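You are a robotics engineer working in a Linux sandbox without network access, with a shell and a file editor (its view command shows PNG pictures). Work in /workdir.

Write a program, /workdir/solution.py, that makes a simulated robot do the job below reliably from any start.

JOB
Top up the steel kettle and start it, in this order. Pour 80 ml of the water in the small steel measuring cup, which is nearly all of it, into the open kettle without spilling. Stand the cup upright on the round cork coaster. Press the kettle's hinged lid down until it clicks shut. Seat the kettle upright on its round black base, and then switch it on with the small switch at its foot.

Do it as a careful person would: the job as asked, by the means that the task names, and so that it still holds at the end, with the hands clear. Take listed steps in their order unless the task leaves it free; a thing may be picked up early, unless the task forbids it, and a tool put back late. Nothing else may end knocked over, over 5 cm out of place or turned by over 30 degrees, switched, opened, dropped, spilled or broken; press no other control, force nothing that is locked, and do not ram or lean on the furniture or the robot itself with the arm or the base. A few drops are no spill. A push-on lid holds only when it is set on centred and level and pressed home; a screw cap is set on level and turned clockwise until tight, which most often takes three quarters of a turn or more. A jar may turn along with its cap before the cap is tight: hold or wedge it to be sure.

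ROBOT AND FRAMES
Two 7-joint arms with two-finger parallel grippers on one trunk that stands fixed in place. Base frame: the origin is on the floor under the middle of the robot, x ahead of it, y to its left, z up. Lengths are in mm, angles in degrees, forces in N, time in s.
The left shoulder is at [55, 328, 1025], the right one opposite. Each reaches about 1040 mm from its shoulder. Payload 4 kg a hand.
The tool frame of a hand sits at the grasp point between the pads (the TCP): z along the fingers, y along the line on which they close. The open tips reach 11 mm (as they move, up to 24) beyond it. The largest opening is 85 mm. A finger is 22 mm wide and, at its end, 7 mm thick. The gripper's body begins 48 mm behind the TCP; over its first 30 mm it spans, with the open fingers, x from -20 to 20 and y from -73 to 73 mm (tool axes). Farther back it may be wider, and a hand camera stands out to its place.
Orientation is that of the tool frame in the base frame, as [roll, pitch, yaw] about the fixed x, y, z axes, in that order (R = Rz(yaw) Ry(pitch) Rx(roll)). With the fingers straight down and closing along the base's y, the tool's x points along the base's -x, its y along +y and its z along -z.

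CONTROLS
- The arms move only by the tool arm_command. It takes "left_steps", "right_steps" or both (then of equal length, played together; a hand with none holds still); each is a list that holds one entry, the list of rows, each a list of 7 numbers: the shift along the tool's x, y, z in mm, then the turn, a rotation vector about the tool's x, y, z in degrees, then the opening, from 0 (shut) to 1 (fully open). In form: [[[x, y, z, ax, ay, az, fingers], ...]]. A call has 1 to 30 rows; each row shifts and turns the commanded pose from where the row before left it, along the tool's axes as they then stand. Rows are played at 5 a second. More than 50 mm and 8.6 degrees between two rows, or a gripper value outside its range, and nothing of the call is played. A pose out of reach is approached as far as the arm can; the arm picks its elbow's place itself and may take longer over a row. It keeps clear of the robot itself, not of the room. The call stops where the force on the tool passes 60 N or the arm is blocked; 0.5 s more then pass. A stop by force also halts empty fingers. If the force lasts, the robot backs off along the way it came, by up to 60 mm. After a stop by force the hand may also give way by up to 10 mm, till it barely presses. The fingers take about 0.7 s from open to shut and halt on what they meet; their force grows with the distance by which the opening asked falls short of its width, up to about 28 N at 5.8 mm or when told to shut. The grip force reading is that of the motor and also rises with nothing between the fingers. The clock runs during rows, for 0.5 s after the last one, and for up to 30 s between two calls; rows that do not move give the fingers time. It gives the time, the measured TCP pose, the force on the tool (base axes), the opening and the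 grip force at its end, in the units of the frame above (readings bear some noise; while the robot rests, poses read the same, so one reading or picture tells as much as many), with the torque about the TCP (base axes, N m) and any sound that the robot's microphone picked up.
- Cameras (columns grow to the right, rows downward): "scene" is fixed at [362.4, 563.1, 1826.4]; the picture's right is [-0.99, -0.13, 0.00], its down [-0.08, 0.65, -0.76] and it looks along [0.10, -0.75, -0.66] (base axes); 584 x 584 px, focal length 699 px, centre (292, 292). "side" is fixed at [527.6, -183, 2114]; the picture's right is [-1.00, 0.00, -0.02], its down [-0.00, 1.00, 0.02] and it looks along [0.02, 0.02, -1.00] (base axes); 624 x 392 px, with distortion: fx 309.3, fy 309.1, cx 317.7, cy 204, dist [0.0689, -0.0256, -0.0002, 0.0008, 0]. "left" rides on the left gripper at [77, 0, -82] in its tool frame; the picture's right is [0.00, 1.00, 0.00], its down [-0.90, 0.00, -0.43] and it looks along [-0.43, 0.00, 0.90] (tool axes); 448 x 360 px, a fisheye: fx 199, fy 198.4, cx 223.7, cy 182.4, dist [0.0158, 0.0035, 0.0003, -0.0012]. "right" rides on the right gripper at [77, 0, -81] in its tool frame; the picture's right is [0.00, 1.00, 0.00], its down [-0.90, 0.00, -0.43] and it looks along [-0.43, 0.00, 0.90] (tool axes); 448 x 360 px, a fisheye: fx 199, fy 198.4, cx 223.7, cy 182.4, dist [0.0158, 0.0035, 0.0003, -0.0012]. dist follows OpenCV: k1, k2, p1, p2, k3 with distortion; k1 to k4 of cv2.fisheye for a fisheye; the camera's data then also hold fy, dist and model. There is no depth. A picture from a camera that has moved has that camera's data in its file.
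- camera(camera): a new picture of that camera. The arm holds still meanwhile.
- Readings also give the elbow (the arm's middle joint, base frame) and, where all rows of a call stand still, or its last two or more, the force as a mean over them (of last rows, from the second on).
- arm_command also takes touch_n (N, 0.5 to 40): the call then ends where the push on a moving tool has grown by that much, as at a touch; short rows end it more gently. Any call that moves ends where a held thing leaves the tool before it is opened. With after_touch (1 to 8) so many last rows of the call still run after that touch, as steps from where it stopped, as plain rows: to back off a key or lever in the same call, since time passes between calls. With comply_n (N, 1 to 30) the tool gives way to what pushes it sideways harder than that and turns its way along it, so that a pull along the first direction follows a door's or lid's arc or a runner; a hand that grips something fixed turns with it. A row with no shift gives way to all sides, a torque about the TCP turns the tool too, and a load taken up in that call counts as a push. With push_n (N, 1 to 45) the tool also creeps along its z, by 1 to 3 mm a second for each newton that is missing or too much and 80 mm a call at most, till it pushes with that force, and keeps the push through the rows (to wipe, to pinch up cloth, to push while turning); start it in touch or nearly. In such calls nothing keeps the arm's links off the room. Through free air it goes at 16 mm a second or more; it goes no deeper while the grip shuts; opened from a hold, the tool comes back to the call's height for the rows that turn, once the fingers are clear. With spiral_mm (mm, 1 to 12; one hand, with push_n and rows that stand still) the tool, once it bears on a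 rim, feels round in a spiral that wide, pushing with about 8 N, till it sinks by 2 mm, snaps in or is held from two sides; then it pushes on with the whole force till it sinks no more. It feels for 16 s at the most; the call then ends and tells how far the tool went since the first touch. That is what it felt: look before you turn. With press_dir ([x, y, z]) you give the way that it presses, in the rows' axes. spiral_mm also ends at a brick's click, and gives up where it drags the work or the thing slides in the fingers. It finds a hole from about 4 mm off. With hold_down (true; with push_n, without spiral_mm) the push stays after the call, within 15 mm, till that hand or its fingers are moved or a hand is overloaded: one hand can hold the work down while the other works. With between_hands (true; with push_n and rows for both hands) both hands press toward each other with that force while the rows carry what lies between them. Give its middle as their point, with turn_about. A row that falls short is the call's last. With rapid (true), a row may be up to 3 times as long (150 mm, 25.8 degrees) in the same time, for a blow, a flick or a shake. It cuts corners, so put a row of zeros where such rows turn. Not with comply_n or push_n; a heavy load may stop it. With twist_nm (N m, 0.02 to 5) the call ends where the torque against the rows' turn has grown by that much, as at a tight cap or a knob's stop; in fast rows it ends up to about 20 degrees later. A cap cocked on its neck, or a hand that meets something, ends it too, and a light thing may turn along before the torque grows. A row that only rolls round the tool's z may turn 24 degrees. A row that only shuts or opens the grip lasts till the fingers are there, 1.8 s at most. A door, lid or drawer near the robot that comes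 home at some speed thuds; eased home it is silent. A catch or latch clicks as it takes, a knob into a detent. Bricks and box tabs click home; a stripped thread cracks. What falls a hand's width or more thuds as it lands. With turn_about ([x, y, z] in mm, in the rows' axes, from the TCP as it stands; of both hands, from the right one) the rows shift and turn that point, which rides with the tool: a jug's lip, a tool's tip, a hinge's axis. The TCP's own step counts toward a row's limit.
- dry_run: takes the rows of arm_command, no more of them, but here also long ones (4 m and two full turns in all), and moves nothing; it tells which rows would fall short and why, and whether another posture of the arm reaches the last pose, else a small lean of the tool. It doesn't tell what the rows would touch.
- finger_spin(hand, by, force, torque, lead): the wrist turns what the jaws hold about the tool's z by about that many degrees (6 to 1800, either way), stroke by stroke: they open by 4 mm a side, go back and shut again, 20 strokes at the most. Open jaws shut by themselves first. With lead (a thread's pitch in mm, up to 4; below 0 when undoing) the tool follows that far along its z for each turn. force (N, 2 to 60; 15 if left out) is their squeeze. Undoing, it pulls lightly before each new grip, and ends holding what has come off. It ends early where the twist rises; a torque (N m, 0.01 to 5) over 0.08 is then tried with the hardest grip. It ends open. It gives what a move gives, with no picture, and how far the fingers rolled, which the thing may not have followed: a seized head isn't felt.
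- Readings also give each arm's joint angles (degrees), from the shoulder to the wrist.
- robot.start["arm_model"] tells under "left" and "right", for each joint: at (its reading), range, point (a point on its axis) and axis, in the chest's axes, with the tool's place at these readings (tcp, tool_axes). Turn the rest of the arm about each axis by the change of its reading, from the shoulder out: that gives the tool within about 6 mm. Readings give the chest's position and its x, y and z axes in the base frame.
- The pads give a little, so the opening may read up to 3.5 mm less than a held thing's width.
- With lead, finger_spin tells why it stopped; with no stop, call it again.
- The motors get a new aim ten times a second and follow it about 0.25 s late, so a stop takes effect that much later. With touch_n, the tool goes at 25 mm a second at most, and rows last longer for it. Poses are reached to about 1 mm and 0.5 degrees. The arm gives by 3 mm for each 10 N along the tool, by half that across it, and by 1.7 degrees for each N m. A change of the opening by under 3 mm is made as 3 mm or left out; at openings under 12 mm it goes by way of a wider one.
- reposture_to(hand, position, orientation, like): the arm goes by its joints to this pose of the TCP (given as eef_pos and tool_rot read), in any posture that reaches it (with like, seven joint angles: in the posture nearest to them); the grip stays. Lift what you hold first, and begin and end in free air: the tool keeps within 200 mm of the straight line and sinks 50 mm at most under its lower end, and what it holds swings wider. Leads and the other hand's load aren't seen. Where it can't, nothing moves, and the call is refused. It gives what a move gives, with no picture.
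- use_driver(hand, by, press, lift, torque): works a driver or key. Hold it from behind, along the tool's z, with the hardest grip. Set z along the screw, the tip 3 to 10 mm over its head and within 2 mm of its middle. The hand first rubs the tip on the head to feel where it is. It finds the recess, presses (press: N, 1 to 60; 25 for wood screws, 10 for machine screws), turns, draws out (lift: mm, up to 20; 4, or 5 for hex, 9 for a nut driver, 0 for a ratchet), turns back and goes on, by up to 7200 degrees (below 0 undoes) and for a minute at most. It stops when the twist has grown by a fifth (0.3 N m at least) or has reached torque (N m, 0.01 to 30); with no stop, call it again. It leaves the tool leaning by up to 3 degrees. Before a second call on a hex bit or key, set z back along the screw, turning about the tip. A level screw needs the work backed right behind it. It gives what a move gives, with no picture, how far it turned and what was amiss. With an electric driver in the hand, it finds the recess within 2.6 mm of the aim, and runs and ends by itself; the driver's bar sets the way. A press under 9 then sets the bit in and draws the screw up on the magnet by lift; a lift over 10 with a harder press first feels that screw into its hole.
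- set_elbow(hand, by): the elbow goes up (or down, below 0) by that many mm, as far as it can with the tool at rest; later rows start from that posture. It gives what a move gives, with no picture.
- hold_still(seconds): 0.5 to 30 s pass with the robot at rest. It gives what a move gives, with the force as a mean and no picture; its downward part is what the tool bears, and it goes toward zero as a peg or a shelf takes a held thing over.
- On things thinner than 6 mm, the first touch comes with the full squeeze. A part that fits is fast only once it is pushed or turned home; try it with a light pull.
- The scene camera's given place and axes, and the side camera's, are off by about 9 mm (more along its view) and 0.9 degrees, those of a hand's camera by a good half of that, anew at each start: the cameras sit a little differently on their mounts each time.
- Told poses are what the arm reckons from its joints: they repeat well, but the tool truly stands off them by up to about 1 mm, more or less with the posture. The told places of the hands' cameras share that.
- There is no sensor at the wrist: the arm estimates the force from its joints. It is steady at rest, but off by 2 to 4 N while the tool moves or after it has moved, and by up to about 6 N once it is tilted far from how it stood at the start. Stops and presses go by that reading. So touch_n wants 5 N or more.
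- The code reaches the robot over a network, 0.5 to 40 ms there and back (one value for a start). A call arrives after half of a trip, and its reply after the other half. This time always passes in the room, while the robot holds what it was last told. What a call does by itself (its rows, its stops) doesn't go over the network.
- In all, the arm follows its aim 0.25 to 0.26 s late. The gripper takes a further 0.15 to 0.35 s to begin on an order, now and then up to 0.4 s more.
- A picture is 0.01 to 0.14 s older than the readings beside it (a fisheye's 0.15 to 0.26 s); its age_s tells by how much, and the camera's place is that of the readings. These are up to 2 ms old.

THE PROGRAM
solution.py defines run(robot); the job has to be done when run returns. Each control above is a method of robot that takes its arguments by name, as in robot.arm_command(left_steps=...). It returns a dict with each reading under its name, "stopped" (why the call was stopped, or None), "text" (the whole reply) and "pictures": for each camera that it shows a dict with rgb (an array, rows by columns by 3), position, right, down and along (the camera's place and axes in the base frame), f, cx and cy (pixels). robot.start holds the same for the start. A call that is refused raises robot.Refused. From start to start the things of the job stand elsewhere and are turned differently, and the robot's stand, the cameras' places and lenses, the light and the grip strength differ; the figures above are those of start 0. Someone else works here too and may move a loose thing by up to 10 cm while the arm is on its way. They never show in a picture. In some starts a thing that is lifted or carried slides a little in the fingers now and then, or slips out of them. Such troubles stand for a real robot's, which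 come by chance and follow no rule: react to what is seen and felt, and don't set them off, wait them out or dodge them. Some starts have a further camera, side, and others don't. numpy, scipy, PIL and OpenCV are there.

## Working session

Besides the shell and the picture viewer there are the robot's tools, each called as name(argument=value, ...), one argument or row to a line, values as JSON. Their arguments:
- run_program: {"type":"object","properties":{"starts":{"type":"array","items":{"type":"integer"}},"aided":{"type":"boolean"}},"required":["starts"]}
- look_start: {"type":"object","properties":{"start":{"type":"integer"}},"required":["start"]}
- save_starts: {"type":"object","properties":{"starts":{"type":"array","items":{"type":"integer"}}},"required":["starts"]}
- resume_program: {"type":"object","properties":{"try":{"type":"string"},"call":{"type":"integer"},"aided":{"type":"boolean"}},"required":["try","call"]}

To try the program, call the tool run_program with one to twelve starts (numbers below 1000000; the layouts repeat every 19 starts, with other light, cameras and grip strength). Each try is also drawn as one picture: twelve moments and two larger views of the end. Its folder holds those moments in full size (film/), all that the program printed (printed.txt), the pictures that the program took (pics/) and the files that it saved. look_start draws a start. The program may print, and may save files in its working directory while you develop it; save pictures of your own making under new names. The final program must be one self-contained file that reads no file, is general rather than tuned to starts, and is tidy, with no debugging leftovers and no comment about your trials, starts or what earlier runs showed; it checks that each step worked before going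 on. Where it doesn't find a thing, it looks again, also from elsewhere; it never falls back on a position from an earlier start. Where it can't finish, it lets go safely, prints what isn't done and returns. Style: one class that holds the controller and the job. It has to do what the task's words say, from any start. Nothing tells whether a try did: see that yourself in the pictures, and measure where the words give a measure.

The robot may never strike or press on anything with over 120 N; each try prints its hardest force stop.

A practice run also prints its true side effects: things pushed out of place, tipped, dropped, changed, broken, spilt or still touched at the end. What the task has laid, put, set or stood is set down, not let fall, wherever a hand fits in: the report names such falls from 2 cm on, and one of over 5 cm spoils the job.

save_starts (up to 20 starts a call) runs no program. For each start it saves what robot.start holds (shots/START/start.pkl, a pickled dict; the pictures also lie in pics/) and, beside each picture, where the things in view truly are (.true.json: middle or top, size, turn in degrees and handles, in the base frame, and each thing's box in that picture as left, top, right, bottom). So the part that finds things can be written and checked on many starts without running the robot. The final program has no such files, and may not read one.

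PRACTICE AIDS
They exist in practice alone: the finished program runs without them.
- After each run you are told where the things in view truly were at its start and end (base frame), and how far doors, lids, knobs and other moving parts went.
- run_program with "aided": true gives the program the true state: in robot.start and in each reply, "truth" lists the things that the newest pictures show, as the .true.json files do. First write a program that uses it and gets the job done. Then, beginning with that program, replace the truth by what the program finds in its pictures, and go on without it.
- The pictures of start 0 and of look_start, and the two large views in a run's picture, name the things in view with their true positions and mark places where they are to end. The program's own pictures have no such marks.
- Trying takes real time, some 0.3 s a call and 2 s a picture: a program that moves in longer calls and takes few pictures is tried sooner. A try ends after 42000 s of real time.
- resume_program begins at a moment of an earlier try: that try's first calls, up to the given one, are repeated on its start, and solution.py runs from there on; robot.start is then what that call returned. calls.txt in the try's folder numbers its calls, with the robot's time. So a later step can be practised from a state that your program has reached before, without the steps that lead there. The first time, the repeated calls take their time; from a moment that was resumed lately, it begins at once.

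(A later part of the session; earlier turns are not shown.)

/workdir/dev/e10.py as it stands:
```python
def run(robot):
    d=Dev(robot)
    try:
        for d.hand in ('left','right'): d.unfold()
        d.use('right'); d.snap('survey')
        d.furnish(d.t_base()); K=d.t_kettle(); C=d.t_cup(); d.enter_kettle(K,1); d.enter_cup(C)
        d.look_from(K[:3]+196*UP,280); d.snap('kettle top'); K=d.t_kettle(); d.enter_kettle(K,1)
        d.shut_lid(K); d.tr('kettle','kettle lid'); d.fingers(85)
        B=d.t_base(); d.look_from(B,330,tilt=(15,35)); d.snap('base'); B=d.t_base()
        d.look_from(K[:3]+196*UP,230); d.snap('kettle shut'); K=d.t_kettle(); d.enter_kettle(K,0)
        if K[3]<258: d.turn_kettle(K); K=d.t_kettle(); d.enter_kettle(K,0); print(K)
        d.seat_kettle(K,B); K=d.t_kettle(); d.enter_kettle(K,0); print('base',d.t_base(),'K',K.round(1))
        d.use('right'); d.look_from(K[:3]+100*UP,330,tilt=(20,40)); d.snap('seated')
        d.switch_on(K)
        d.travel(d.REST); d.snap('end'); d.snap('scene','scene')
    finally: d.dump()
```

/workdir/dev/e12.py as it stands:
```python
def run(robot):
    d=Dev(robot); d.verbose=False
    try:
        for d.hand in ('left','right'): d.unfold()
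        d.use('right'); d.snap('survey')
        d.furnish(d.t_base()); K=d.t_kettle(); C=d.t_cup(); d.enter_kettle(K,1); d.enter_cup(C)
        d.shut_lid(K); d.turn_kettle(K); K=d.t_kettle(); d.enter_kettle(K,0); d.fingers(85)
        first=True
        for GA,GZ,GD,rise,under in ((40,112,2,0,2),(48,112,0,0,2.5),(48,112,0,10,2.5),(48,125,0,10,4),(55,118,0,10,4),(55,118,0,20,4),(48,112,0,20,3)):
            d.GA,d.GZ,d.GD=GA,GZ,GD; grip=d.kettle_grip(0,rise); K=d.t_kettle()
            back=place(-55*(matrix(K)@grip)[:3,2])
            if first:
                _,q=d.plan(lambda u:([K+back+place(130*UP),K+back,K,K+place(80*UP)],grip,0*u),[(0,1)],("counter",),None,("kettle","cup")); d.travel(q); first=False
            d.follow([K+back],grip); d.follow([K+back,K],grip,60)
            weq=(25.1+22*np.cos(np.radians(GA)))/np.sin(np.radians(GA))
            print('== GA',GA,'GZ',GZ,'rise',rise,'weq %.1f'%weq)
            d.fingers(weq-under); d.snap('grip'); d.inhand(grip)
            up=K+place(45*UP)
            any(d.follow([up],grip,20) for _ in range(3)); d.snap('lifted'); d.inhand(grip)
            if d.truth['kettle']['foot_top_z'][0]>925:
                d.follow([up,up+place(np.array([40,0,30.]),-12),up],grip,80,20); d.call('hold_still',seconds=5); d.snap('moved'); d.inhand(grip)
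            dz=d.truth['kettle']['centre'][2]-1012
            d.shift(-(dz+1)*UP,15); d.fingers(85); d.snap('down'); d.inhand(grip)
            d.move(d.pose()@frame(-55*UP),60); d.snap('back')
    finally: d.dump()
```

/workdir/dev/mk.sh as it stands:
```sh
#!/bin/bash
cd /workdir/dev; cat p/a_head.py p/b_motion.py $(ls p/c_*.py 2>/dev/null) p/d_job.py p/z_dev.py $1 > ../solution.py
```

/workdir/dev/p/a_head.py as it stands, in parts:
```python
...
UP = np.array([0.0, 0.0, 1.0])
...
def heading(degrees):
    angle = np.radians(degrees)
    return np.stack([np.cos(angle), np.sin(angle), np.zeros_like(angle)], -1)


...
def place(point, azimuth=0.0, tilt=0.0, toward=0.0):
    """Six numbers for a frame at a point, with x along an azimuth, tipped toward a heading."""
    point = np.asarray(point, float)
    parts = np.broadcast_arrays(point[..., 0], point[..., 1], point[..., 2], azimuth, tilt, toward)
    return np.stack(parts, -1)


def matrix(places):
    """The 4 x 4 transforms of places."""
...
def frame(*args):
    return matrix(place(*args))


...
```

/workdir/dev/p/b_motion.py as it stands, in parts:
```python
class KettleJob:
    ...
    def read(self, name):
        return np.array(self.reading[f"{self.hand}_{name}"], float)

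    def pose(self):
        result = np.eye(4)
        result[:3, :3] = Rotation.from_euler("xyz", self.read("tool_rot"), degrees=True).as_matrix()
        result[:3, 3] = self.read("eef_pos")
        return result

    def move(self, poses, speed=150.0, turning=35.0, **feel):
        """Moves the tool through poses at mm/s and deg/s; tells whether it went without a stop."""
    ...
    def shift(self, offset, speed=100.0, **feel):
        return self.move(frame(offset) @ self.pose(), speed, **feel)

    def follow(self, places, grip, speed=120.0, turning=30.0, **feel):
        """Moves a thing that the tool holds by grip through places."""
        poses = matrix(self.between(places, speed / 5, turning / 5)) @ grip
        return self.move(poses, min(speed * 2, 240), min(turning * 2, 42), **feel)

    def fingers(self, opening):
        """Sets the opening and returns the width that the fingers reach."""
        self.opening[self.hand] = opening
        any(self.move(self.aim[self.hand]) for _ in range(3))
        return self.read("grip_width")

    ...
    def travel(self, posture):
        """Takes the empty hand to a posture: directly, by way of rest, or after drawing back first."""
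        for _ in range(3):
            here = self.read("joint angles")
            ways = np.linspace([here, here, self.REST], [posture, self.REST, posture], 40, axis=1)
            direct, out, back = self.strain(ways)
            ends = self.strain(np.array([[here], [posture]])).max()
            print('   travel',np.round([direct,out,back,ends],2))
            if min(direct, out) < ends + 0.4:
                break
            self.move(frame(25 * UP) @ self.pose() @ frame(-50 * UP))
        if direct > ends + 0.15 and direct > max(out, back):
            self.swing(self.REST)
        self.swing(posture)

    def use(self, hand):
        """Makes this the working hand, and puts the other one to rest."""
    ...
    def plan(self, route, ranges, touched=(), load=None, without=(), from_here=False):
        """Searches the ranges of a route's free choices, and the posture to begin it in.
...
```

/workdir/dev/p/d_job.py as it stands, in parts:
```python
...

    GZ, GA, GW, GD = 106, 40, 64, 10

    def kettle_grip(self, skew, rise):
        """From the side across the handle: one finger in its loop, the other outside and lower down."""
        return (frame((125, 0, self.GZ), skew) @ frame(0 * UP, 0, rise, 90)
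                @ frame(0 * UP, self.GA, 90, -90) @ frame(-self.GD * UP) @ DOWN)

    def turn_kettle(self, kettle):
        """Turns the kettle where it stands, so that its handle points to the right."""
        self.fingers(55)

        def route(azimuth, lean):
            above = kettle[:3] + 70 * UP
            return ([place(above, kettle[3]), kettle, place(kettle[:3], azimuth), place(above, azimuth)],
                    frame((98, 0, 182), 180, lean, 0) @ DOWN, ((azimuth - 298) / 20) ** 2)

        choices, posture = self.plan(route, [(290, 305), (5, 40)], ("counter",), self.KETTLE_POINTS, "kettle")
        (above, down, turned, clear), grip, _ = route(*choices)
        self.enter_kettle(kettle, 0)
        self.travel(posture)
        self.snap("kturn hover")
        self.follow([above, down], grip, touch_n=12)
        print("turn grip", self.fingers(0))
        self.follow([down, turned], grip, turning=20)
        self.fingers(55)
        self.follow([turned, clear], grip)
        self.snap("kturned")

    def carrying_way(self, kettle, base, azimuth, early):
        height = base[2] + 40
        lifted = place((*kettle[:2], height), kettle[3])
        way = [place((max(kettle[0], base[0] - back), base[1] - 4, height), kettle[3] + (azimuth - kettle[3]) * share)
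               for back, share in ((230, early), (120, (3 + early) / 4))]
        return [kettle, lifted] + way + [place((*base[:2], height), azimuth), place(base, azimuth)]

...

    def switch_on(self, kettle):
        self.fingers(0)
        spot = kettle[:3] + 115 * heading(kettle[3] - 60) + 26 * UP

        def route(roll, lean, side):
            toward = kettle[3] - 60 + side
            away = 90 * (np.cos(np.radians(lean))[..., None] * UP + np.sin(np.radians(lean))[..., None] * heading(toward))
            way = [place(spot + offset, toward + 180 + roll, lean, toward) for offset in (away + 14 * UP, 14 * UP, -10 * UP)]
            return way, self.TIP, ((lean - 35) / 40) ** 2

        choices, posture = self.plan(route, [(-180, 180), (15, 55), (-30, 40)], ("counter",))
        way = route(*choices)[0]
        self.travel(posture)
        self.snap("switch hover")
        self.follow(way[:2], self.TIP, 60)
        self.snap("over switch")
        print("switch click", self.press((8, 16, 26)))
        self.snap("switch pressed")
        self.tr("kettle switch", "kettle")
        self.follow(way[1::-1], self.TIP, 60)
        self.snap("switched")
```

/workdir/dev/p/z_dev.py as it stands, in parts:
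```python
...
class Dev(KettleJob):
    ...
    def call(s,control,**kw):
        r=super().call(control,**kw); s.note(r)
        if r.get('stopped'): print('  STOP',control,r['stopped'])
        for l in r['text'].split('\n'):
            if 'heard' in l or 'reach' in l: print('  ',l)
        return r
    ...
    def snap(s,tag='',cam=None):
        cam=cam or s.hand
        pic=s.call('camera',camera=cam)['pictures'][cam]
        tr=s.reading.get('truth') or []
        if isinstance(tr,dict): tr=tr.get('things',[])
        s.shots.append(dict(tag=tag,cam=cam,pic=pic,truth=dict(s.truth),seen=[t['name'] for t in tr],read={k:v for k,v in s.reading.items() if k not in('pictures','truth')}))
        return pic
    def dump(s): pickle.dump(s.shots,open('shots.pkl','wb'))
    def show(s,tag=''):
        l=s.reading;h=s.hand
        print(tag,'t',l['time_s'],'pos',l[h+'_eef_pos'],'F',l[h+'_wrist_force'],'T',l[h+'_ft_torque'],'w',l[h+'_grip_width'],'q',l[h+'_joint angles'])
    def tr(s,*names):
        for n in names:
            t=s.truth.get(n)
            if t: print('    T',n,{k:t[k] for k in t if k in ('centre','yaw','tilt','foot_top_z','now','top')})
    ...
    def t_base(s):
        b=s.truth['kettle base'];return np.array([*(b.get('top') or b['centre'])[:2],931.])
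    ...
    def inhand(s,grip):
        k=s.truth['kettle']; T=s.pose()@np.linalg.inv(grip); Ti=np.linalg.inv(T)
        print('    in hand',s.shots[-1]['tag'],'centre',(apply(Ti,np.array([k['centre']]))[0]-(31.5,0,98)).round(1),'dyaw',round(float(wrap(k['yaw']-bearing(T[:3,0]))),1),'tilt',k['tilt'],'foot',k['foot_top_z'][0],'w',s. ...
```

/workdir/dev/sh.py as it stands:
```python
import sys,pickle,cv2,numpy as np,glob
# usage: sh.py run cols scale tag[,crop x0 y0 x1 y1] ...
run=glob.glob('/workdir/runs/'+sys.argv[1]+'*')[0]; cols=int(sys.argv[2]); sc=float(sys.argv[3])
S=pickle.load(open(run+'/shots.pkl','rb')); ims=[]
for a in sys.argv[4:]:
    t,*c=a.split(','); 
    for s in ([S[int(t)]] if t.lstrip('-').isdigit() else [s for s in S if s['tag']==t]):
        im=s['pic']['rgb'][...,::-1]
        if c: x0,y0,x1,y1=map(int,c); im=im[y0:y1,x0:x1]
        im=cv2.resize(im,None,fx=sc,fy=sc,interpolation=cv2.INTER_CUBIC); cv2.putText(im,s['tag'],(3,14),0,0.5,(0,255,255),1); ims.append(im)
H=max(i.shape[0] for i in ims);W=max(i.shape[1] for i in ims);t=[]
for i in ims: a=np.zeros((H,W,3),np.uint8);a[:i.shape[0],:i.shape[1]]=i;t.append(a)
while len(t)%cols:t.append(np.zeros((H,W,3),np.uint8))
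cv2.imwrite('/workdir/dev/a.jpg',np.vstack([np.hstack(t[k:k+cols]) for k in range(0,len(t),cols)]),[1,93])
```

run_program(
  starts=[14],
  aided=true,
)

```text
start 14: the program ran to its end; ended at 238 s after 135 calls; force stops 0; side effects: none; picture: runs/019_start14/film.png
truly, at the start (base frame, mm): measuring cup middle [458.0, -100.0, 940.0], turned -180.0 degrees; kettle middle [464.0, -310.0, 1012.0], turned -118.0 degrees; cork coaster middle [519.0, 25.0, 916.0], turned 39.0 degrees; kettle lid middle [455.0, -329.0, 1170.0], turned to 81.9 degrees (shut 0.0, open 82.0); kettle base top [791.0, -366.0, 931.0], turned 180.0 degrees; kettle switch middle [368.0, -286.0, 936.0], turned to -0.0 degrees (shut 0.0, open 14.0); knotted salt sachet middle [475.0, 485.0, 955.0], turned 180.0 degrees; broccoli floret middle [682.0, 187.0, 1052.0], turned -104.0 degrees; blender base dial middle [667.0, -182.0, 984.0], turned to 0.0 degrees (shut 0.0, open 140.0); broccoli floret middle [702.0, 208.0, 1008.0], turned -107.0 degrees; broccoli floret middle [683.0, 151.0, 1013.0], turned -31.0 degrees; broccoli floret middle [741.0, 216.0, 1027.0], turned 177.0 degrees; broccoli floret middle [725.0, 164.0, 1038.0], turned 90.0 degrees; broccoli floret middle [712.0, 116.0, 1032.0], turned -129.0 degrees; crumpled freezer bag middle [570.0, 640.0, 931.0], turned 180.0 degrees; broccoli floret middle [700.0, 107.0, 988.0], turned 165.0 degrees
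truly, at the end (base frame, mm): measuring cup middle [458.0, -100.0, 940.0], turned -180.0 degrees; kettle middle [508.0, -340.0, 1012.0], turned -58.0 degrees; cork coaster middle [519.0, 25.0, 916.0], turned 39.0 degrees; kettle lid middle [493.0, -316.0, 1113.0], turned to -0.0 degrees (shut 0.0, open 82.0); kettle base top [791.0, -366.0, 931.0], turned 180.0 degrees; kettle switch middle [438.0, -411.0, 936.0], turned to 0.0 degrees (shut 0.0, open 14.0); toaster cancel button middle [691.0, -611.0, 951.0], slid to -0.0 (shut 0.0, open 2.0); toaster browning dial middle [686.0, -671.0, 951.0], turned to 100.0 degrees (shut 0.0, open 250.0); coffee maker brew button middle [410.0, -700.0, 1186.0], slid to -0.0 (shut 0.0, open 3.0); blender base dial middle [667.0, -182.0, 984.0], turned to 0.0 degrees (shut 0.0, open 140.0); kettle base middle [791.0, -366.0, 925.0], turned -150.0 degrees; coffee carafe middle [461.0, -763.0, 1042.0], turned 138.0 degrees; toaster lever middle [790.0, -645.0, 1035.0], slid to -0.0 (shut 0.0, open 74.0); toaster middle [807.0, -645.0, 1006.0], turned -92.0 degrees; blender base middle [765.0, -165.0, 996.0], turned -80.0 degrees; coffee maker middle [491.0, -811.0, 1084.0], turned -158.0 degrees
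truly, parts that move: kettle lid turns from 0 (shut) to 82 (open) degrees: 81.9 at the start, -0 to 81.9 on the way, -0 at the end; kettle switch turns from 0 (shut) to 14 (open) degrees: -0 at the start, -0 to -0 on the way, 0 at the end; blender base dial turns from 0 (shut) to 140 (open) degrees: 0 at the start, 0 to 0 on the way, 0 at the end; coffee maker brew button slides from 0 (shut) to 3 (open) mm: -0 at the start, -0 to -0 on the way, -0 at the end; coffee maker lid turns from 0 (shut) to 100 (open) degrees: -0 at the start, -0 to -0 on the way, -0 at the end; toaster browning dial turns from 0 (shut) to 250 (open) degrees: 100 at the start, 100 to 100 on the way, 100 at the end; toaster cancel button slides from 0 (shut) to 2 (open) mm: -0 at the start, -0 to -0 on the way, -0 at the end; toaster lever slides from 0 (shut) to 74 (open) mm: -0 at the start, -0 to -0 on the way, -0 at the end
 85.0 ff 0.0 handtilt 0.6
== GA 48 GZ 112 rise 0 weq 53.6
    in hand grip centre [1.3 1.3 1.3] dyaw 1.0 tilt 0 foot 913.0 w 52.8 ff 16.1 handtilt 1.1
    in hand lifted centre [1.2 1.4 1.1] dyaw 0.0 tilt 1 foot 957.0 w 52.8 ff 16.0 handtilt 0.1
    in hand moved centre [1.  0.8 0.4] dyaw 1.2 tilt 1 foot 958.0 w 53.2 ff 16.7 handtilt 0.2
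    in hand down centre [1.4 2.2 0.3] dyaw -0.1 tilt 0 foot 914.0 w 85.0 ff 0.1 handtilt 0.5
== GA 48 GZ 112 rise 10 weq 53.6
    in hand grip centre [1.3 0.2 1.4] dyaw 0.7 tilt 1 foot 913.0 w 52.8 ff 15.2 handtilt 1.1
    in hand lifted centre [1.  1.  1.5] dyaw -0.1 tilt 1 foot 958.0 w 52.8 ff 14.9 handtilt 0.4
    in hand moved centre [ 1.3 -0.3  0.7] dyaw 1.0 tilt 1 foot 958.0 w 52.8 ff 15.3 handtilt 0.2
    in hand down centre [ 1.7 -0.1 -0.4] dyaw 0.9 tilt 0 foot 914.0 w 85.0 ff 0.1 handtilt 0.6
== GA 48 GZ 125 rise 10 weq 53.6
    in hand grip centre [1.4 2.7 2.4] dyaw 0.8 tilt 1 foot 913.0 w 52.1 ff 14.9 handtilt 1.2
    in hand lifted centre [1.  2.6 1.7] dyaw 0.7 tilt 2 foot 957.0 w 52.1 ff 14.8 handtilt 0.5
    in hand moved centre [1.9 2.  1.3] dyaw 0.9 tilt 2 foot 956.0 w 52.5 ff 15.9 handtilt 0.3
    in hand down centre [-0.3  1.  -0.5] dyaw 0.9 tilt 0 foot 914.0 w 84.7 ff 0.0 handtilt 1.0
== GA 55 GZ 118 rise 10 weq 46.0
    in hand grip centre [0.5 0.6 2.2] dyaw 0.7 tilt 1 foot 913.0 w 45.1 ff 15.9 handtilt 0.9
    in hand lifted centre [1.9 1.  1. ] dyaw -0.4 tilt 0 foot 957.0 w 45.8 ff 17.3 handtilt 0.5
    in hand moved centre [ 2.4 -0.8 -0.8] dyaw 0.9 tilt 0 foot 958.0 w 46.5 ff 18.6 handtilt 0.3
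    in hand down centre [ 2.6 -0.7  0.8] dyaw 1.0 tilt 0 foot 914.0 w 85.0 ff 0.0 handtilt 0.5
== GA 55 GZ 118 rise 20 weq 46.0
    in hand grip centre [ 1.  -0.   3.6] dyaw 0.9 tilt 1 foot 912.0 w 44.4 ff 16.7 handtilt 1.1
    in hand lifted centre [1.2 0.2 1.7] dyaw 0.7 tilt 1 foot 958.0 w 44.8 ff 17.5 handtilt 0.6
    in hand moved centre [ 1.7 -1.1  1. ] dyaw 0.9 tilt 1 foot 957.0 w 45.1 ff 18.5 handtilt 0.2
    in hand down centre [-0.3  0.6  0.9] dyaw 0.8 tilt 0 foot 914.0 w 84.7 ff 0.0 handtilt 0.6
== GA 48 GZ 112 rise 20 weq 53.6
    in hand grip centre [0.9 0.  3.3] dyaw 0.7 tilt 1 foot 913.0 w 52.5 ff 15.1 handtilt 1.2
    in hand lifted centre [0.5 0.4 2.5] dyaw 0.7 tilt 1 foot 957.0 w 52.5 ff 14.9 handtilt 0.6
    in hand moved centre [ 0.9 -0.3  1.6] dyaw 1.0 tilt 2 foot 957.0 w 52.5 ff 15.2 handtilt 0.3
    in hand down centre [ 0.7 -0.8  0.7] dyaw 2.0 tilt 0 foot 914.0 w 85.0 ff 0.0 handtilt 0.7
```

```bash
cd /workdir && sed -n '/turn grip/,$p' runs/019_start14/printed.txt | cut -c1-150 | head -30
```

```text
turn grip 23.4
   travel [20.73  0.22  0.27  0.26]
== GA 40 GZ 112 rise 0 weq 65.3
    in hand grip centre [1.1 1.  0.3] dyaw 0.7 tilt 0 foot 913.0 w 65.5 ff 14.5 handtilt 0.9
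    in hand lifted centre [1.2 2.9 0.4] dyaw 0.0 tilt 1 foot 957.0 w 64.8 ff 15.6 handtilt 0.4
    in hand moved centre [0.7 2.7 0.3] dyaw -0.2 tilt 2 foot 957.0 w 64.4 ff 15.5 handtilt 0.2
    in hand down centre [0.2 1.3 0.4] dyaw -0.2 tilt 0 foot 914.0 w 85.0 ff 0.0 handtilt 0.6
== GA 48 GZ 112 rise 0 weq 53.6
    in hand grip centre [1.3 1.3 1.3] dyaw 1.0 tilt 0 foot 913.0 w 52.8 ff 16.1 handtilt 1.1
    in hand lifted centre [1.2 1.4 1.1] dyaw 0.0 tilt 1 foot 957.0 w 52.8 ff 16.0 handtilt 0.1
    in hand moved centre [1.  0.8 0.4] dyaw 1.2 tilt 1 foot 958.0 w 53.2 ff 16.7 handtilt 0.2
    in hand down centre [1.4 2.2 0.3] dyaw -0.1 tilt 0 foot 914.0 w 85.0 ff 0.1 handtilt 0.5
== GA 48 GZ 112 rise 10 weq 53.6
    in hand grip centre [1.3 0.2 1.4] dyaw 0.7 tilt 1 foot 913.0 w 52.8 ff 15.2 handtilt 1.1
    in hand lifted centre [1.  1.  1.5] dyaw -0.1 tilt 1 foot 958.0 w 52.8 ff 14.9 handtilt 0.4
    in hand moved centre [ 1.3 -0.3  0.7] dyaw 1.0 tilt 1 foot 958.0 w 52.8 ff 15.3 handtilt 0.2
    in hand down centre [ 1.7 -0.1 -0.4] dyaw 0.9 tilt 0 foot 914.0 w 85.0 ff 0.1 handtilt 0.6
== GA 48 GZ 125 rise 10 weq 53.6
    in hand grip centre [1.4 2.7 2.4] dyaw 0.8 tilt 1 foot 913.0 w 52.1 ff 14.9 handtilt 1.2
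    in hand lifted centre [1.  2.6 1.7] dyaw 0.7 tilt 2 foot 957.0 w 52.1 ff 14.8 handtilt 0.5
    in hand moved centre [1.9 2.  1.3] dyaw 0.9 tilt 2 foot 956.0 w 52.5 ff 15.9 handtilt 0.3
    in hand down centre [-0.3  1.  -0.5] dyaw 0.9 tilt 0 foot 914.0 w 84.7 ff 0.0 handtilt 1.0
== GA 55 GZ 118 rise 10 weq 46.0
    in hand grip centre [0.5 0.6 2.2] dyaw 0.7 tilt 1 foot 913.0 w 45.1 ff 15.9 handtilt 0.9
    in hand lifted centre [1.9 1.  1. ] dyaw -0.4 tilt 0 foot 957.0 w 45.8 ff 17.3 handtilt 0.5
    in hand moved centre [ 2.4 -0.8 -0.8] dyaw 0.9 tilt 0 foot 958.0 w 46.5 ff 18.6 handtilt 0.3
    in hand down centre [ 2.6 -0.7  0.8] dyaw 1.0 tilt 0 foot 914.0 w 85.0 ff 0.0 handtilt 0.5
== GA 55 GZ 118 rise 20 weq 46.0
    in hand grip centre [ 1.  -0.   3.6] dyaw 0.9 tilt 1 foot 912.0 w 44.4 ff 16.7 handtilt 1.1
    in hand lifted centre [1.2 0.2 1.7] dyaw 0.7 tilt 1 foot 958.0 w 44.8 ff 17.5 handtilt 0.6
```

```bash
cd /workdir && python - <<'EOF'
s=open('dev/p/d_job.py').read()
s=s.replace("GZ, GA, GW, GD = 106, 40, 64, 10","GZ, GA, GW, GD = 116, 52, 46.5, 0")
s=s.replace("((azimuth - 298) / 20) ** 2)","((azimuth - 292) / 20) ** 2)").replace("[(290, 305), (5, 40)]","[(285, 300), (5, 40)]")
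a=s.index('    def carrying_way(self'); b=s.index('    def switch_on(self')
new='''    def carrying_way(self, kettle, base, azimuth, early, high, ahead):
        """Up from where the kettle is, turning on the way to before the base, then over it and down."""
        top = base + np.multiply.outer(high, UP)
        front = np.multiply.outer(ahead, heading(180))
        lifted = top * UP + kettle[:3] * (1 - UP)
        return [kettle, place(lifted, kettle[3]), place(top + front, kettle[3] + (azimuth - kettle[3]) * early),
                place(top + front * 0.6, azimuth), place(base + 35 * UP, azimuth), place(base, azimuth)]

    def seat_kettle(self, kettle, base):
        self.use("right")
        self.fingers(80)

        def route(skew, rise, azimuth, *carry):
            grip = self.kettle_grip(skew, rise)
            back = place(-55 * (matrix(kettle) @ grip)[..., :3, 2])
            return ([kettle + back + place(130 * UP), kettle + back] + self.carrying_way(kettle, base, azimuth, *carry),
                    grip, (skew / 30) ** 2 + (rise / 40) ** 2 + ((azimuth - 222) / 20) ** 2 + (carry[1] / 400) ** 2)

        choices, posture = self.plan(route, [(0, 8), (5, 20), (208, 232), (0, 1), (45, 180), (80, 200)],
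                                     ("counter",), self.KETTLE_POINTS, ("kettle", "cup"))
        (above, before, *way), grip, _ = route(*choices)
        self.travel(posture)
        self.follow([above, before], grip)
        self.snap("kettle hover")
        self.follow([before, kettle], grip, 60)
        self.snap("kettle open"); self.inhand(grip)
        self.fingers(self.GW)
        self.snap("kettle grip"); self.inhand(grip)
        any(self.follow([kettle + place(25 * UP)], grip, 15) for _ in range(3))
        self.snap("kettle lifted"); self.inhand(grip)
        if self.truth['kettle']['tilt'] > 5 or self.truth['kettle']['foot_top_z'][0] < 930:
            self.snap('scene', 'scene')
            raise RuntimeError
        self.follow([kettle + place(25 * UP)] + way[1:4], grip, 70, 20)
        self.snap("kettle front"); self.inhand(grip)
        self.follow(way[3:5], grip, 50, 20)
        self.show("over base")
        self.snap("over base"); self.inhand(grip)
        self.shift(-45 * UP, 10, touch_n=11)
        self.show("down")
        self.snap("on base"); self.inhand(grip)
        self.fingers(80)
        self.snap("released"); self.inhand(grip)
        self.move(self.pose() @ frame(-55 * UP), 60)
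        self.shift(130 * UP)
        self.snap("retreated"); self.tr("kettle")

'''
s=s[:a]+new+s[b:]
open('dev/p/d_job.py','w').write(s)
s=open('dev/e10.py').read()
s=s.replace("if K[3]<258:","if K[3]<278:").replace("d=Dev(robot)","d=Dev(robot); d.verbose=False")
open('dev/e10.py','w').write(s)
s=open('dev/p/b_motion.py').read()
s=s.replace("            print('   travel',np.round([direct,out,back,ends],2))\n","")
open('dev/p/b_motion.py','w').write(s)
EOF
dev/mk.sh e10.py
```

```text
(no output)
```

run_program(
  starts=[14,11],
  aided=true,
)

```text
start 14: the program ran to its end; ended at 156 s after 81 calls; force stops 0; side effects: none; picture: runs/020_start14/film.png
truly, at the start (base frame, mm): measuring cup middle [458.0, -100.0, 940.0], turned -180.0 degrees; kettle middle [464.0, -310.0, 1012.0], turned -118.0 degrees; cork coaster middle [519.0, 25.0, 916.0], turned 39.0 degrees; kettle lid middle [455.0, -329.0, 1170.0], turned to 81.9 degrees (shut 0.0, open 82.0); kettle base top [791.0, -366.0, 931.0], turned 180.0 degrees; kettle switch middle [368.0, -286.0, 936.0], turned to -0.0 degrees (shut 0.0, open 14.0); knotted salt sachet middle [475.0, 485.0, 955.0], turned 180.0 degrees; broccoli floret middle [682.0, 187.0, 1052.0], turned -104.0 degrees; blender base dial middle [667.0, -182.0, 984.0], turned to 0.0 degrees (shut 0.0, open 140.0); broccoli floret middle [702.0, 208.0, 1008.0], turned -107.0 degrees; broccoli floret middle [683.0, 151.0, 1013.0], turned -31.0 degrees; broccoli floret middle [741.0, 216.0, 1027.0], turned 177.0 degrees; broccoli floret middle [725.0, 164.0, 1038.0], turned 90.0 degrees; broccoli floret middle [712.0, 116.0, 1032.0], turned -129.0 degrees; crumpled freezer bag middle [570.0, 640.0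, 931.0], turned 180.0 degrees; broccoli floret middle [700.0, 107.0, 988.0], turned 165.0 degrees
truly, at the end (base frame, mm): measuring cup middle [458.0, -100.0, 940.0], turned -180.0 degrees; kettle middle [763.0, -384.0, 1028.0], turned -141.0 degrees; cork coaster middle [519.0, 25.0, 916.0], turned 39.0 degrees; kettle lid middle [785.0, -367.0, 1129.0], turned to -0.0 degrees (shut 0.0, open 82.0); kettle base top [791.0, -366.0, 931.0], turned 180.0 degrees; kettle switch middle [684.0, -325.0, 943.0], turned to 14.0 degrees (shut 0.0, open 14.0); coffee maker brew button middle [410.0, -700.0, 1186.0], slid to -0.0 (shut 0.0, open 3.0); knotted salt sachet middle [475.0, 485.0, 955.0], turned 180.0 degrees; broccoli floret middle [682.0, 187.0, 1052.0], turned -104.0 degrees
truly, parts that move: kettle lid turns from 0 (shut) to 82 (open) degrees: 81.9 at the start, -0 to 81.9 on the way, -0 at the end; kettle switch turns from 0 (shut) to 14 (open) degrees: -0 at the start, -0 to 14 on the way, 14 at the end; blender base dial turns from 0 (shut) to 140 (open) degrees: 0 at the start, 0 to 0 on the way, 0 at the end; coffee maker brew button slides from 0 (shut) to 3 (open) mm: -0 at the start, -0 to -0 on the way, -0 at the end; coffee maker lid turns from 0 (shut) to 100 (open) degrees: -0 at the start, -0 to -0 on the way, -0 at the end; toaster lever slides from 0 (shut) to 74 (open) mm: -0 at the start, -0 to -0 on the way, -0 at the end; toaster browning dial turns from 0 (shut) to 250 (open) degrees: 100 at the start, 100 to 100 on the way, 100 at the end; toaster cancel button slides from 0 (shut) to 2 (open) mm: -0 at the start, -0 to -0 on the way, -0 at the end
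  STOP arm_command stopped in row 17 (right hand): the force on the tool changed by as much as was asked; the commanded pose now lies on the row's line, as far along as the tool got
   heard: click
press t 47.3 pos [482.5, -272.2, 1164.9] F [-1.7, 0.6, 0.5] T [-0.18, 0.03, 0.11] w 0.0 q [40.0, 15.1, 49.8, 71.9, -16.2, 94.9, 69.8]
lid click True
    T kettle {'centre': [464.0, -310.0, 1012.0], 'yaw': -118.0, 'tilt': 0, 'foot_top_z': [914.0, 1110.0]}
    T kettle lid {'centre': [478.0, -285.0, 1113.0], 'now': -0.0}
turn grip 23.4
[ 480.22636549 -281.39968245  914.          290.            0.
    0.        ]
    in hand kettle open centre [-0.   0.  -0.1] dyaw -0.1 tilt 0 foot 914.0 w 80.5 ff 0.0 handtilt 0.2
    in hand kettle grip centre [1.6 1.1 1.3] dyaw 0.8 tilt 0 foot 914.0 w 48.3 ff 17.3 handtilt 1.0
    in hand kettle lifted centre [ 1.4 -5.8  1.2] dyaw 4.0 tilt 2 foot 936.0 w 48.6 ff 17.3 handtilt 0.7
    in hand kettle front centre [ 1.2 -0.7  1. ] dyaw 1.7 tilt 2 foot 974.0 w 48.6 ff 17.7 handtilt 1.9
over base t 115.3 pos [690.9, -441.3, 1081.4] F [1.3, -4.5, -12.6] T [-0.69, 1.15, 0.36] w 48.6 q [6.9, 30.8, -9.0, 105.7, -75.3, -61.6, 7.7]
    in hand over base centre [ 0.9 -3.9  0.2] dyaw 2.6 tilt 2 foot 963.0 w 48.6 ff 17.6 handtilt 0.4
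  STOP arm_command stopped in row 23 (right hand): the force on the tool changed by as much as was asked; the commanded pose now lies on the row's line, as far along as the tool got
down t 120.3 pos [689.8, -441.9, 1045.9] F [-2.4, -4.0, -5.1] T [-0.38, 0.83, 0.88] w 48.6 q [7.4, 34.6, -8.1, 108.6, -70.5, -63.1, -0.9]
    in hand on base centre [ 1.4 -3.2 -0.1] dyaw 2.3 tilt 2 foot 928.0 w 48.6 ff 18.3 handtilt 0.8
    in hand released centre [ 0.3 -1.   4.9] dyaw 1.4 tilt 0 foot 930.0 w 80.5 ff 0.1 handtilt 0.4
    T kettle {'centre': [763.0, -384.0, 1028.0], 'yaw': -141.0, 'tilt': 0, 'foot_top_z': [930.0, 1126.0]}
base [ 791. -366.  931.] K [ 787.5 -364.2  930.   219.     0.     0. ]
  STOP arm_command stopped in row 19 (right hand): the force on the tool changed by as much as was asked; the commanded pose now lies on the row's line, as far along as the tool got
   heard: click
press t 148.2 pos [664.7, -325.9, 967.7] F [-1.6, 1.5, 2.6] T [-0.1, -0.31, 0.12] w 0.0 q [-7.5, 24.4, -4.0, 105.3, -32.5, 14.6, -69.2]
switch click True
    T kettle switch {'centre': [684.0, -325.0, 943.0], 'now': 14.0}
    T kettle {'centre': [763.0, -384.0, 1028.0], 'yaw': -141.0, 'tilt': 0, 'foot_top_z': [930.0, 1126.0]}

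start 11: the program ran to its end; ended at 146 s after 77 calls; force stops 0; side effects: none; picture: runs/020_start11/film.png
truly, at the start (base frame, mm): measuring cup middle [567.0, -194.0, 940.0], turned 164.0 degrees; kettle middle [503.0, -381.0, 1012.0], turned 172.0 degrees; cork coaster middle [513.0, -21.0, 916.0], turned -149.0 degrees; kettle lid middle [481.0, -379.0, 1170.0], turned to 81.9 degrees (shut 0.0, open 82.0); kettle base top [841.0, -366.0, 931.0], turned 180.0 degrees; kettle switch middle [493.0, -282.0, 936.0], turned to -0.0 degrees (shut 0.0, open 14.0); knotted salt sachet middle [525.0, 485.0, 955.0], turned 180.0 degrees; broccoli floret middle [732.0, 187.0, 1052.0], turned -104.0 degrees; blender base dial middle [717.0, -182.0, 984.0], turned to 0.0 degrees (shut 0.0, open 140.0); broccoli floret middle [752.0, 208.0, 1008.0], turned -107.0 degrees; broccoli floret middle [733.0, 151.0, 1013.0], turned -31.0 degrees; crumpled freezer bag middle [620.0, 640.0, 931.0], turned 180.0 degrees; broccoli floret middle [775.0, 164.0, 1038.0], turned 90.0 degrees; broccoli floret middle [791.0, 216.0, 1027.0], turned 177.0 degrees
truly, at the end (base frame, mm): measuring cup middle [567.0, -194.0, 940.0], turned 164.0 degrees; kettle middle [814.0, -383.0, 1028.0], turned -142.0 degrees; cork coaster middle [513.0, -21.0, 916.0], turned -149.0 degrees; kettle lid middle [836.0, -366.0, 1129.0], turned to -0.0 degrees (shut 0.0, open 82.0); kettle base top [841.0, -366.0, 931.0], turned 180.0 degrees; kettle switch middle [736.0, -323.0, 943.0], turned to 14.0 degrees (shut 0.0, open 14.0); coffee maker brew button middle [460.0, -700.0, 1186.0], slid to -0.0 (shut 0.0, open 3.0); knotted salt sachet middle [525.0, 485.0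, 955.0], turned 180.0 degrees
truly, parts that move: kettle lid turns from 0 (shut) to 82 (open) degrees: 81.9 at the start, -0 to 81.9 on the way, -0 at the end; kettle switch turns from 0 (shut) to 14 (open) degrees: -0 at the start, -0 to 14 on the way, 14 at the end; blender base dial turns from 0 (shut) to 140 (open) degrees: 0 at the start, 0 to 0 on the way, 0 at the end; coffee maker brew button slides from 0 (shut) to 3 (open) mm: -0 at the start, -0 to -0 on the way, -0 at the end; coffee maker lid turns from 0 (shut) to 100 (open) degrees: -0 at the start, -0 to -0 on the way, -0 at the end; toaster cancel button slides from 0 (shut) to 2 (open) mm: -0 at the start, -0 to -0 on the way, -0 at the end; toaster browning dial turns from 0 (shut) to 250 (open) degrees: 100 at the start, 100 to 100 on the way, 100 at the end; toaster lever slides from 0 (shut) to 74 (open) mm: -0 at the start, -0 to -0 on the way, -0 at the end
  STOP arm_command stopped in row 17 (right hand): the force on the tool changed by as much as was asked; the commanded pose now lies on the row's line, as far along as the tool got
   heard: click
press t 40.7 pos [546.7, -385.1, 1166.6] F [1.2, 0.0, 0.6] T [0.1, 0.4, -0.21] w 0.0 q [-2.0, 20.6, 7.8, 59.3, -3.0, 94.5, -0.3]
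lid click True
    T kettle {'centre': [503.0, -381.0, 1012.0], 'yaw': 172.0, 'tilt': 0, 'foot_top_z': [914.0, 1110.0]}
    T kettle lid {'centre': [531.0, -386.0, 1113.0], 'now': -0.0}
turn grip 23.8
[ 535.31742329 -386.72025658  914.          286.            0.
    0.        ]
    in hand kettle open centre [ 0.9  0.3 -0.1] dyaw -0.4 tilt 0 foot 914.0 w 79.9 ff 0.1 handtilt 0.2
    in hand kettle grip centre [-1.4  0.7  1.8] dyaw -0.2 tilt 0 foot 914.0 w 48.2 ff 15.5 handtilt 1.2
    in hand kettle lifted centre [-0.7  1.   0.9] dyaw -0.2 tilt 0 foot 939.0 w 49.0 ff 19.2 handtilt 0.4
    in hand kettle front centre [-0.1 -0.7 -1.5] dyaw -1.1 tilt 1 foot 973.0 w 49.3 ff 19.7 handtilt 0.4
over base t 105.6 pos [742.5, -443.7, 1080.4] F [-1.5, -1.1, -15.3] T [-1.43, 1.34, 0.08] w 49.3 q [16.1, 37.9, 4.6, 89.5, -89.5, -57.8, 17.8]
    in hand over base centre [-0.5 -0.9 -2.1] dyaw -1.0 tilt 0 foot 962.0 w 49.3 ff 19.8 handtilt 0.2
  STOP arm_command stopped in row 22 (right hand): the force on the tool changed by as much as was asked; the commanded pose now lies on the row's line, as far along as the tool got
down t 110.5 pos [741.8, -443.5, 1047.3] F [-1.4, -0.9, -6.8] T [-1.07, 1.3, 0.04] w 49.3 q [16.6, 40.8, 5.3, 91.8, -86.4, -57.6, 10.9]
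    in hand on base centre [ 0.9 -1.6 -2.2] dyaw 0.0 tilt 1 foot 929.0 w 49.3 ff 19.8 handtilt 0.7
    in hand released centre [-0.9 -1.7  1.7] dyaw -1.0 tilt 0 foot 930.0 w 79.6 ff 0.0 handtilt 0.3
    T kettle {'centre': [814.0, -383.0, 1028.0], 'yaw': -142.0, 'tilt': 0, 'foot_top_z': [930.0, 1126.0]}
base [ 841. -366.  931.] K [ 838.8 -363.6  930.   218.     0.     0. ]
  STOP arm_command stopped in row 19 (right hand): the force on the tool changed by as much as was asked; the commanded pose now lies on the row's line, as far along as the tool got
   heard: click
press t 138.0 pos [717.2, -323.3, 968.8] F [-0.3, 0.5, 4.4] T [-0.14, 0.46, 0.14] w 0.0 q [-6.2, 29.8, -4.4, 96.1, -20.4, 16.2, -84.3]
switch click True
    T kettle switch {'centre': [736.0, -323.0, 943.0], 'now': 14.0}
    T kettle {'centre': [814.0, -383.0, 1028.0], 'yaw': -142.0, 'tilt': 0, 'foot_top_z': [930.0, 1126.0]}
```

```bash
cd /workdir && python dev/sh.py 020_start11 4 1 "kettle top" "base" "kettle shut" "kturn hover" "kettle hover" "kettle front" "over base" "on base" "seated" "switch hover" "over switch" "switched"
```

```text
(no output)
```

View /workdir/dev/a.jpg

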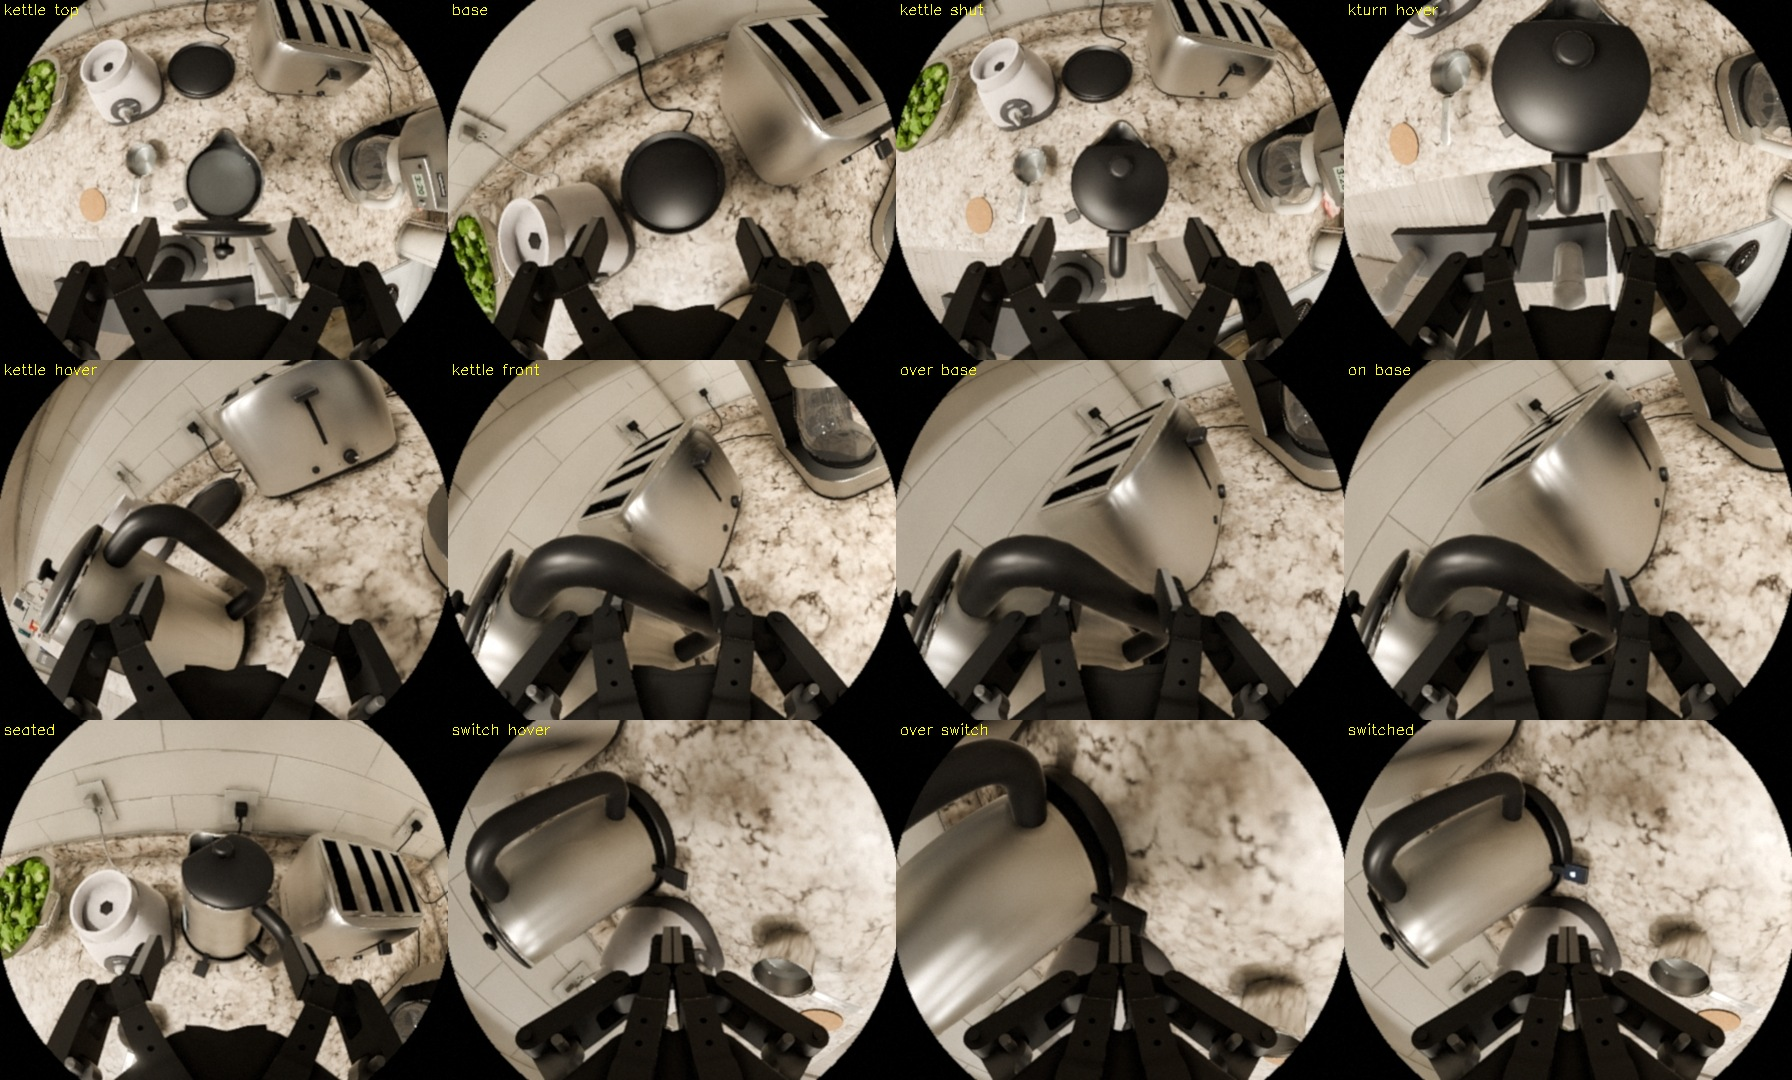

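```bash
cd /workdir && grep -n "105.6\|105.5\|105.7" runs/020_start11/calls.txt; cat > dev/e11.py <<'EOF'
def run(robot):
    d=Dev(robot); d.hand='right'; d.opening['right']=46.5
    try:
        d.snap('x'); B=np.array([841,-366,931.]); k=d.truth['kettle']
        K=place(np.array(k['centre'])-31.5*heading(k['yaw'])-98*UP,k['yaw']%360); grip=np.linalg.inv(matrix(K))@d.pose()
        for off,ang,comply in ((5,0,0),(7,90,0),(9,180,0),(12,270,0),(9,0,1),(12,180,1),(7,270,0)):
            d.follow([place(B+off*heading(ang)+20*UP,218)],grip,30); d.snap('a'); k=d.truth['kettle']
            at=np.array(k['centre'])-31.5*heading(k['yaw'])-B
            if comply: d.shift(-24*UP,10,comply_n=4)
            else: d.shift(-30*UP,10,touch_n=11)
            z=d.read('eef_pos')[2]; F=d.read('wrist_force')
            d.fingers(80); d.call('hold_still',seconds=2); d.snap('r','scene'); d.snap('r'); k=d.truth['kettle']; b=d.t_base()
            now=np.array(k['centre'])-31.5*heading(k['yaw'])
            print('off',off,ang,comply,'hover',at[:2].round(1),'z',z,F,'rest',(now-b).round(1),'tilt',k['tilt'],'base moved',(b-B)[:2])
            B=b; K=place(now-98*UP,k['yaw']%360); d.follow([K],grip,20); d.fingers(46.5)
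            any(d.follow([K+place(20*UP)],grip,15) for _ in range(3))
    finally: d.dump()
EOF
sed -i "s/if r.get('stopped'): print/if r.get('stopped') and 'changed by as much' not in r['stopped']: print/" dev/p/z_dev.py; dev/mk.sh e11.py
```

```text
52:52 105.6 s arm_command
53:53 105.6 s camera
```

resume_program(
  try="020_start11",
  call=52,
  aided=true,
)

```text
start 11: the program ran to its end; ended at 206 s after 78 calls; force stops 0; side effects: kettle is still touched; picture: runs/021_start11/film.png
truly, at the start (base frame, mm): measuring cup middle [567.0, -194.0, 940.0], turned 164.0 degrees; kettle middle [503.0, -381.0, 1012.0], turned 172.0 degrees; cork coaster middle [513.0, -21.0, 916.0], turned -149.0 degrees; kettle lid middle [481.0, -379.0, 1170.0], turned to 81.9 degrees (shut 0.0, open 82.0); kettle base top [841.0, -366.0, 931.0], turned 180.0 degrees; kettle switch middle [493.0, -282.0, 936.0], turned to -0.0 degrees (shut 0.0, open 14.0); knotted salt sachet middle [525.0, 485.0, 955.0], turned 180.0 degrees; broccoli floret middle [732.0, 187.0, 1052.0], turned -104.0 degrees; blender base dial middle [717.0, -182.0, 984.0], turned to 0.0 degrees (shut 0.0, open 140.0); broccoli floret middle [752.0, 208.0, 1008.0], turned -107.0 degrees; broccoli floret middle [733.0, 151.0, 1013.0], turned -31.0 degrees; crumpled freezer bag middle [620.0, 640.0, 931.0], turned 180.0 degrees; broccoli floret middle [775.0, 164.0, 1038.0], turned 90.0 degrees; broccoli floret middle [791.0, 216.0, 1027.0], turned 177.0 degrees
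truly, at the end (base frame, mm): measuring cup middle [567.0, -194.0, 940.0], turned 164.0 degrees; kettle middle [807.0, -395.0, 1030.0], turned -140.0 degrees; cork coaster middle [513.0, -21.0, 916.0], turned -149.0 degrees; kettle lid middle [830.0, -376.0, 1130.0], turned to -0.0 degrees (shut 0.0, open 82.0); kettle base top [835.0, -370.0, 931.0], turned -180.0 degrees; kettle switch middle [725.0, -338.0, 954.0], turned to 0.0 degrees (shut 0.0, open 14.0); kettle base middle [835.0, -370.0, 926.0], turned -150.0 degrees; toaster cancel button middle [741.0, -611.0, 951.0], slid to -0.0 (shut 0.0, open 2.0); toaster lever middle [840.0, -645.0, 1035.0], slid to -0.0 (shut 0.0, open 74.0); toaster middle [857.0, -645.0, 1006.0], turned -92.0 degrees; toaster browning dial middle [736.0, -671.0, 951.0], turned to 100.0 degrees (shut 0.0, open 250.0); kettle base cord middle [978.0, -415.0, 953.0]; blender base dial middle [717.0, -182.0, 984.0], turned to 0.0 degrees (shut 0.0, open 140.0); kettle base plug middle [1028.0, -400.0, 1075.0], turned -90.0 degrees; blender base middle [815.0, -165.0, 996.0], turned -80.0 degrees; coffee carafe middle [511.0, -763.0, 1042.0], turned 138.0 degrees
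truly, parts that move: kettle lid turns from 0 (shut) to 82 (open) degrees: 81.9 at the start, -0 to 81.9 on the way, -0 at the end; kettle switch turns from 0 (shut) to 14 (open) degrees: -0 at the start, -0 to -0 on the way, 0 at the end; blender base dial turns from 0 (shut) to 140 (open) degrees: 0 at the start, 0 to 0 on the way, 0 at the end; coffee maker lid turns from 0 (shut) to 100 (open) degrees: -0 at the start, -0 to -0 on the way, -0 at the end; toaster cancel button slides from 0 (shut) to 2 (open) mm: -0 at the start, -0 to -0 on the way, -0 at the end; toaster lever slides from 0 (shut) to 74 (open) mm: -0 at the start, -0 to -0 on the way, -0 at the end; toaster browning dial turns from 0 (shut) to 250 (open) degrees: 100 at the start, 100 to 100 on the way, 100 at the end
off 5 0 0 hover [5.5 0.8] z 1047.7 [-2.9  0.1 -5.6] rest [ 4.1  2.2 97. ] tilt 0 base moved [0. 0.]
  STOP arm_command stopped in row 2 (right hand): the held thing left the tool; the commanded pose is now the measured one
  STOP arm_command stopped in row 3 (right hand): the held thing left the tool; the commanded pose is now the measured one
  STOP arm_command stopped in row 9 (right hand): the held thing left the tool; the commanded pose is now the measured one
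off 7 90 0 hover [-1.5  5.8] z 1056.0 [0.  0.6 2.7] rest [ 2.8  2.4 97. ] tilt 0 base moved [0. 0.]
off 9 180 0 hover [-7.8 -5. ] z 1066.1 [ 1.6  0.1 -3.5] rest [  0.8   1.1 100. ] tilt 2 base moved [-3. -1.]
off 12 270 0 hover [  0.1 -14.8] z 1046.2 [-2.6 -1.9 -7.3] rest [-2.  -5.5 97. ] tilt 0 base moved [-1. -2.]
  STOP arm_command stopped in row 4 (right hand): the held thing left the tool; the commanded pose is now the measured one
  STOP arm_command stopped in row 12 (right hand): the held thing left the tool; the commanded pose is now the measured one
off 9 0 1 hover [5.1 1.2] z 1053.0 [-3.6 -0.3 -1.5] rest [ 2.4  3.1 97. ] tilt 0 base moved [0. 0.]
off 12 180 1 hover [-12.2  -0.6] z 1050.9 [-1.8 -0.6 -6. ] rest [-4.2 -2.9 97. ] tilt 0 base moved [-2.  0.]
off 7 270 0 hover [-0.2 -8.6] z 1055.0 [-2.7 -1.2 -6.6] rest [-1.5 -4.2 97. ] tilt 0 base moved [ 0. -1.]
  STOP arm_command stopped in row 1 (right hand): the held thing left the tool; the commanded pose is now the measured one
  STOP arm_command stopped in row 2 (right hand): the held thing left the tool; the commanded pose is now the measured one
```

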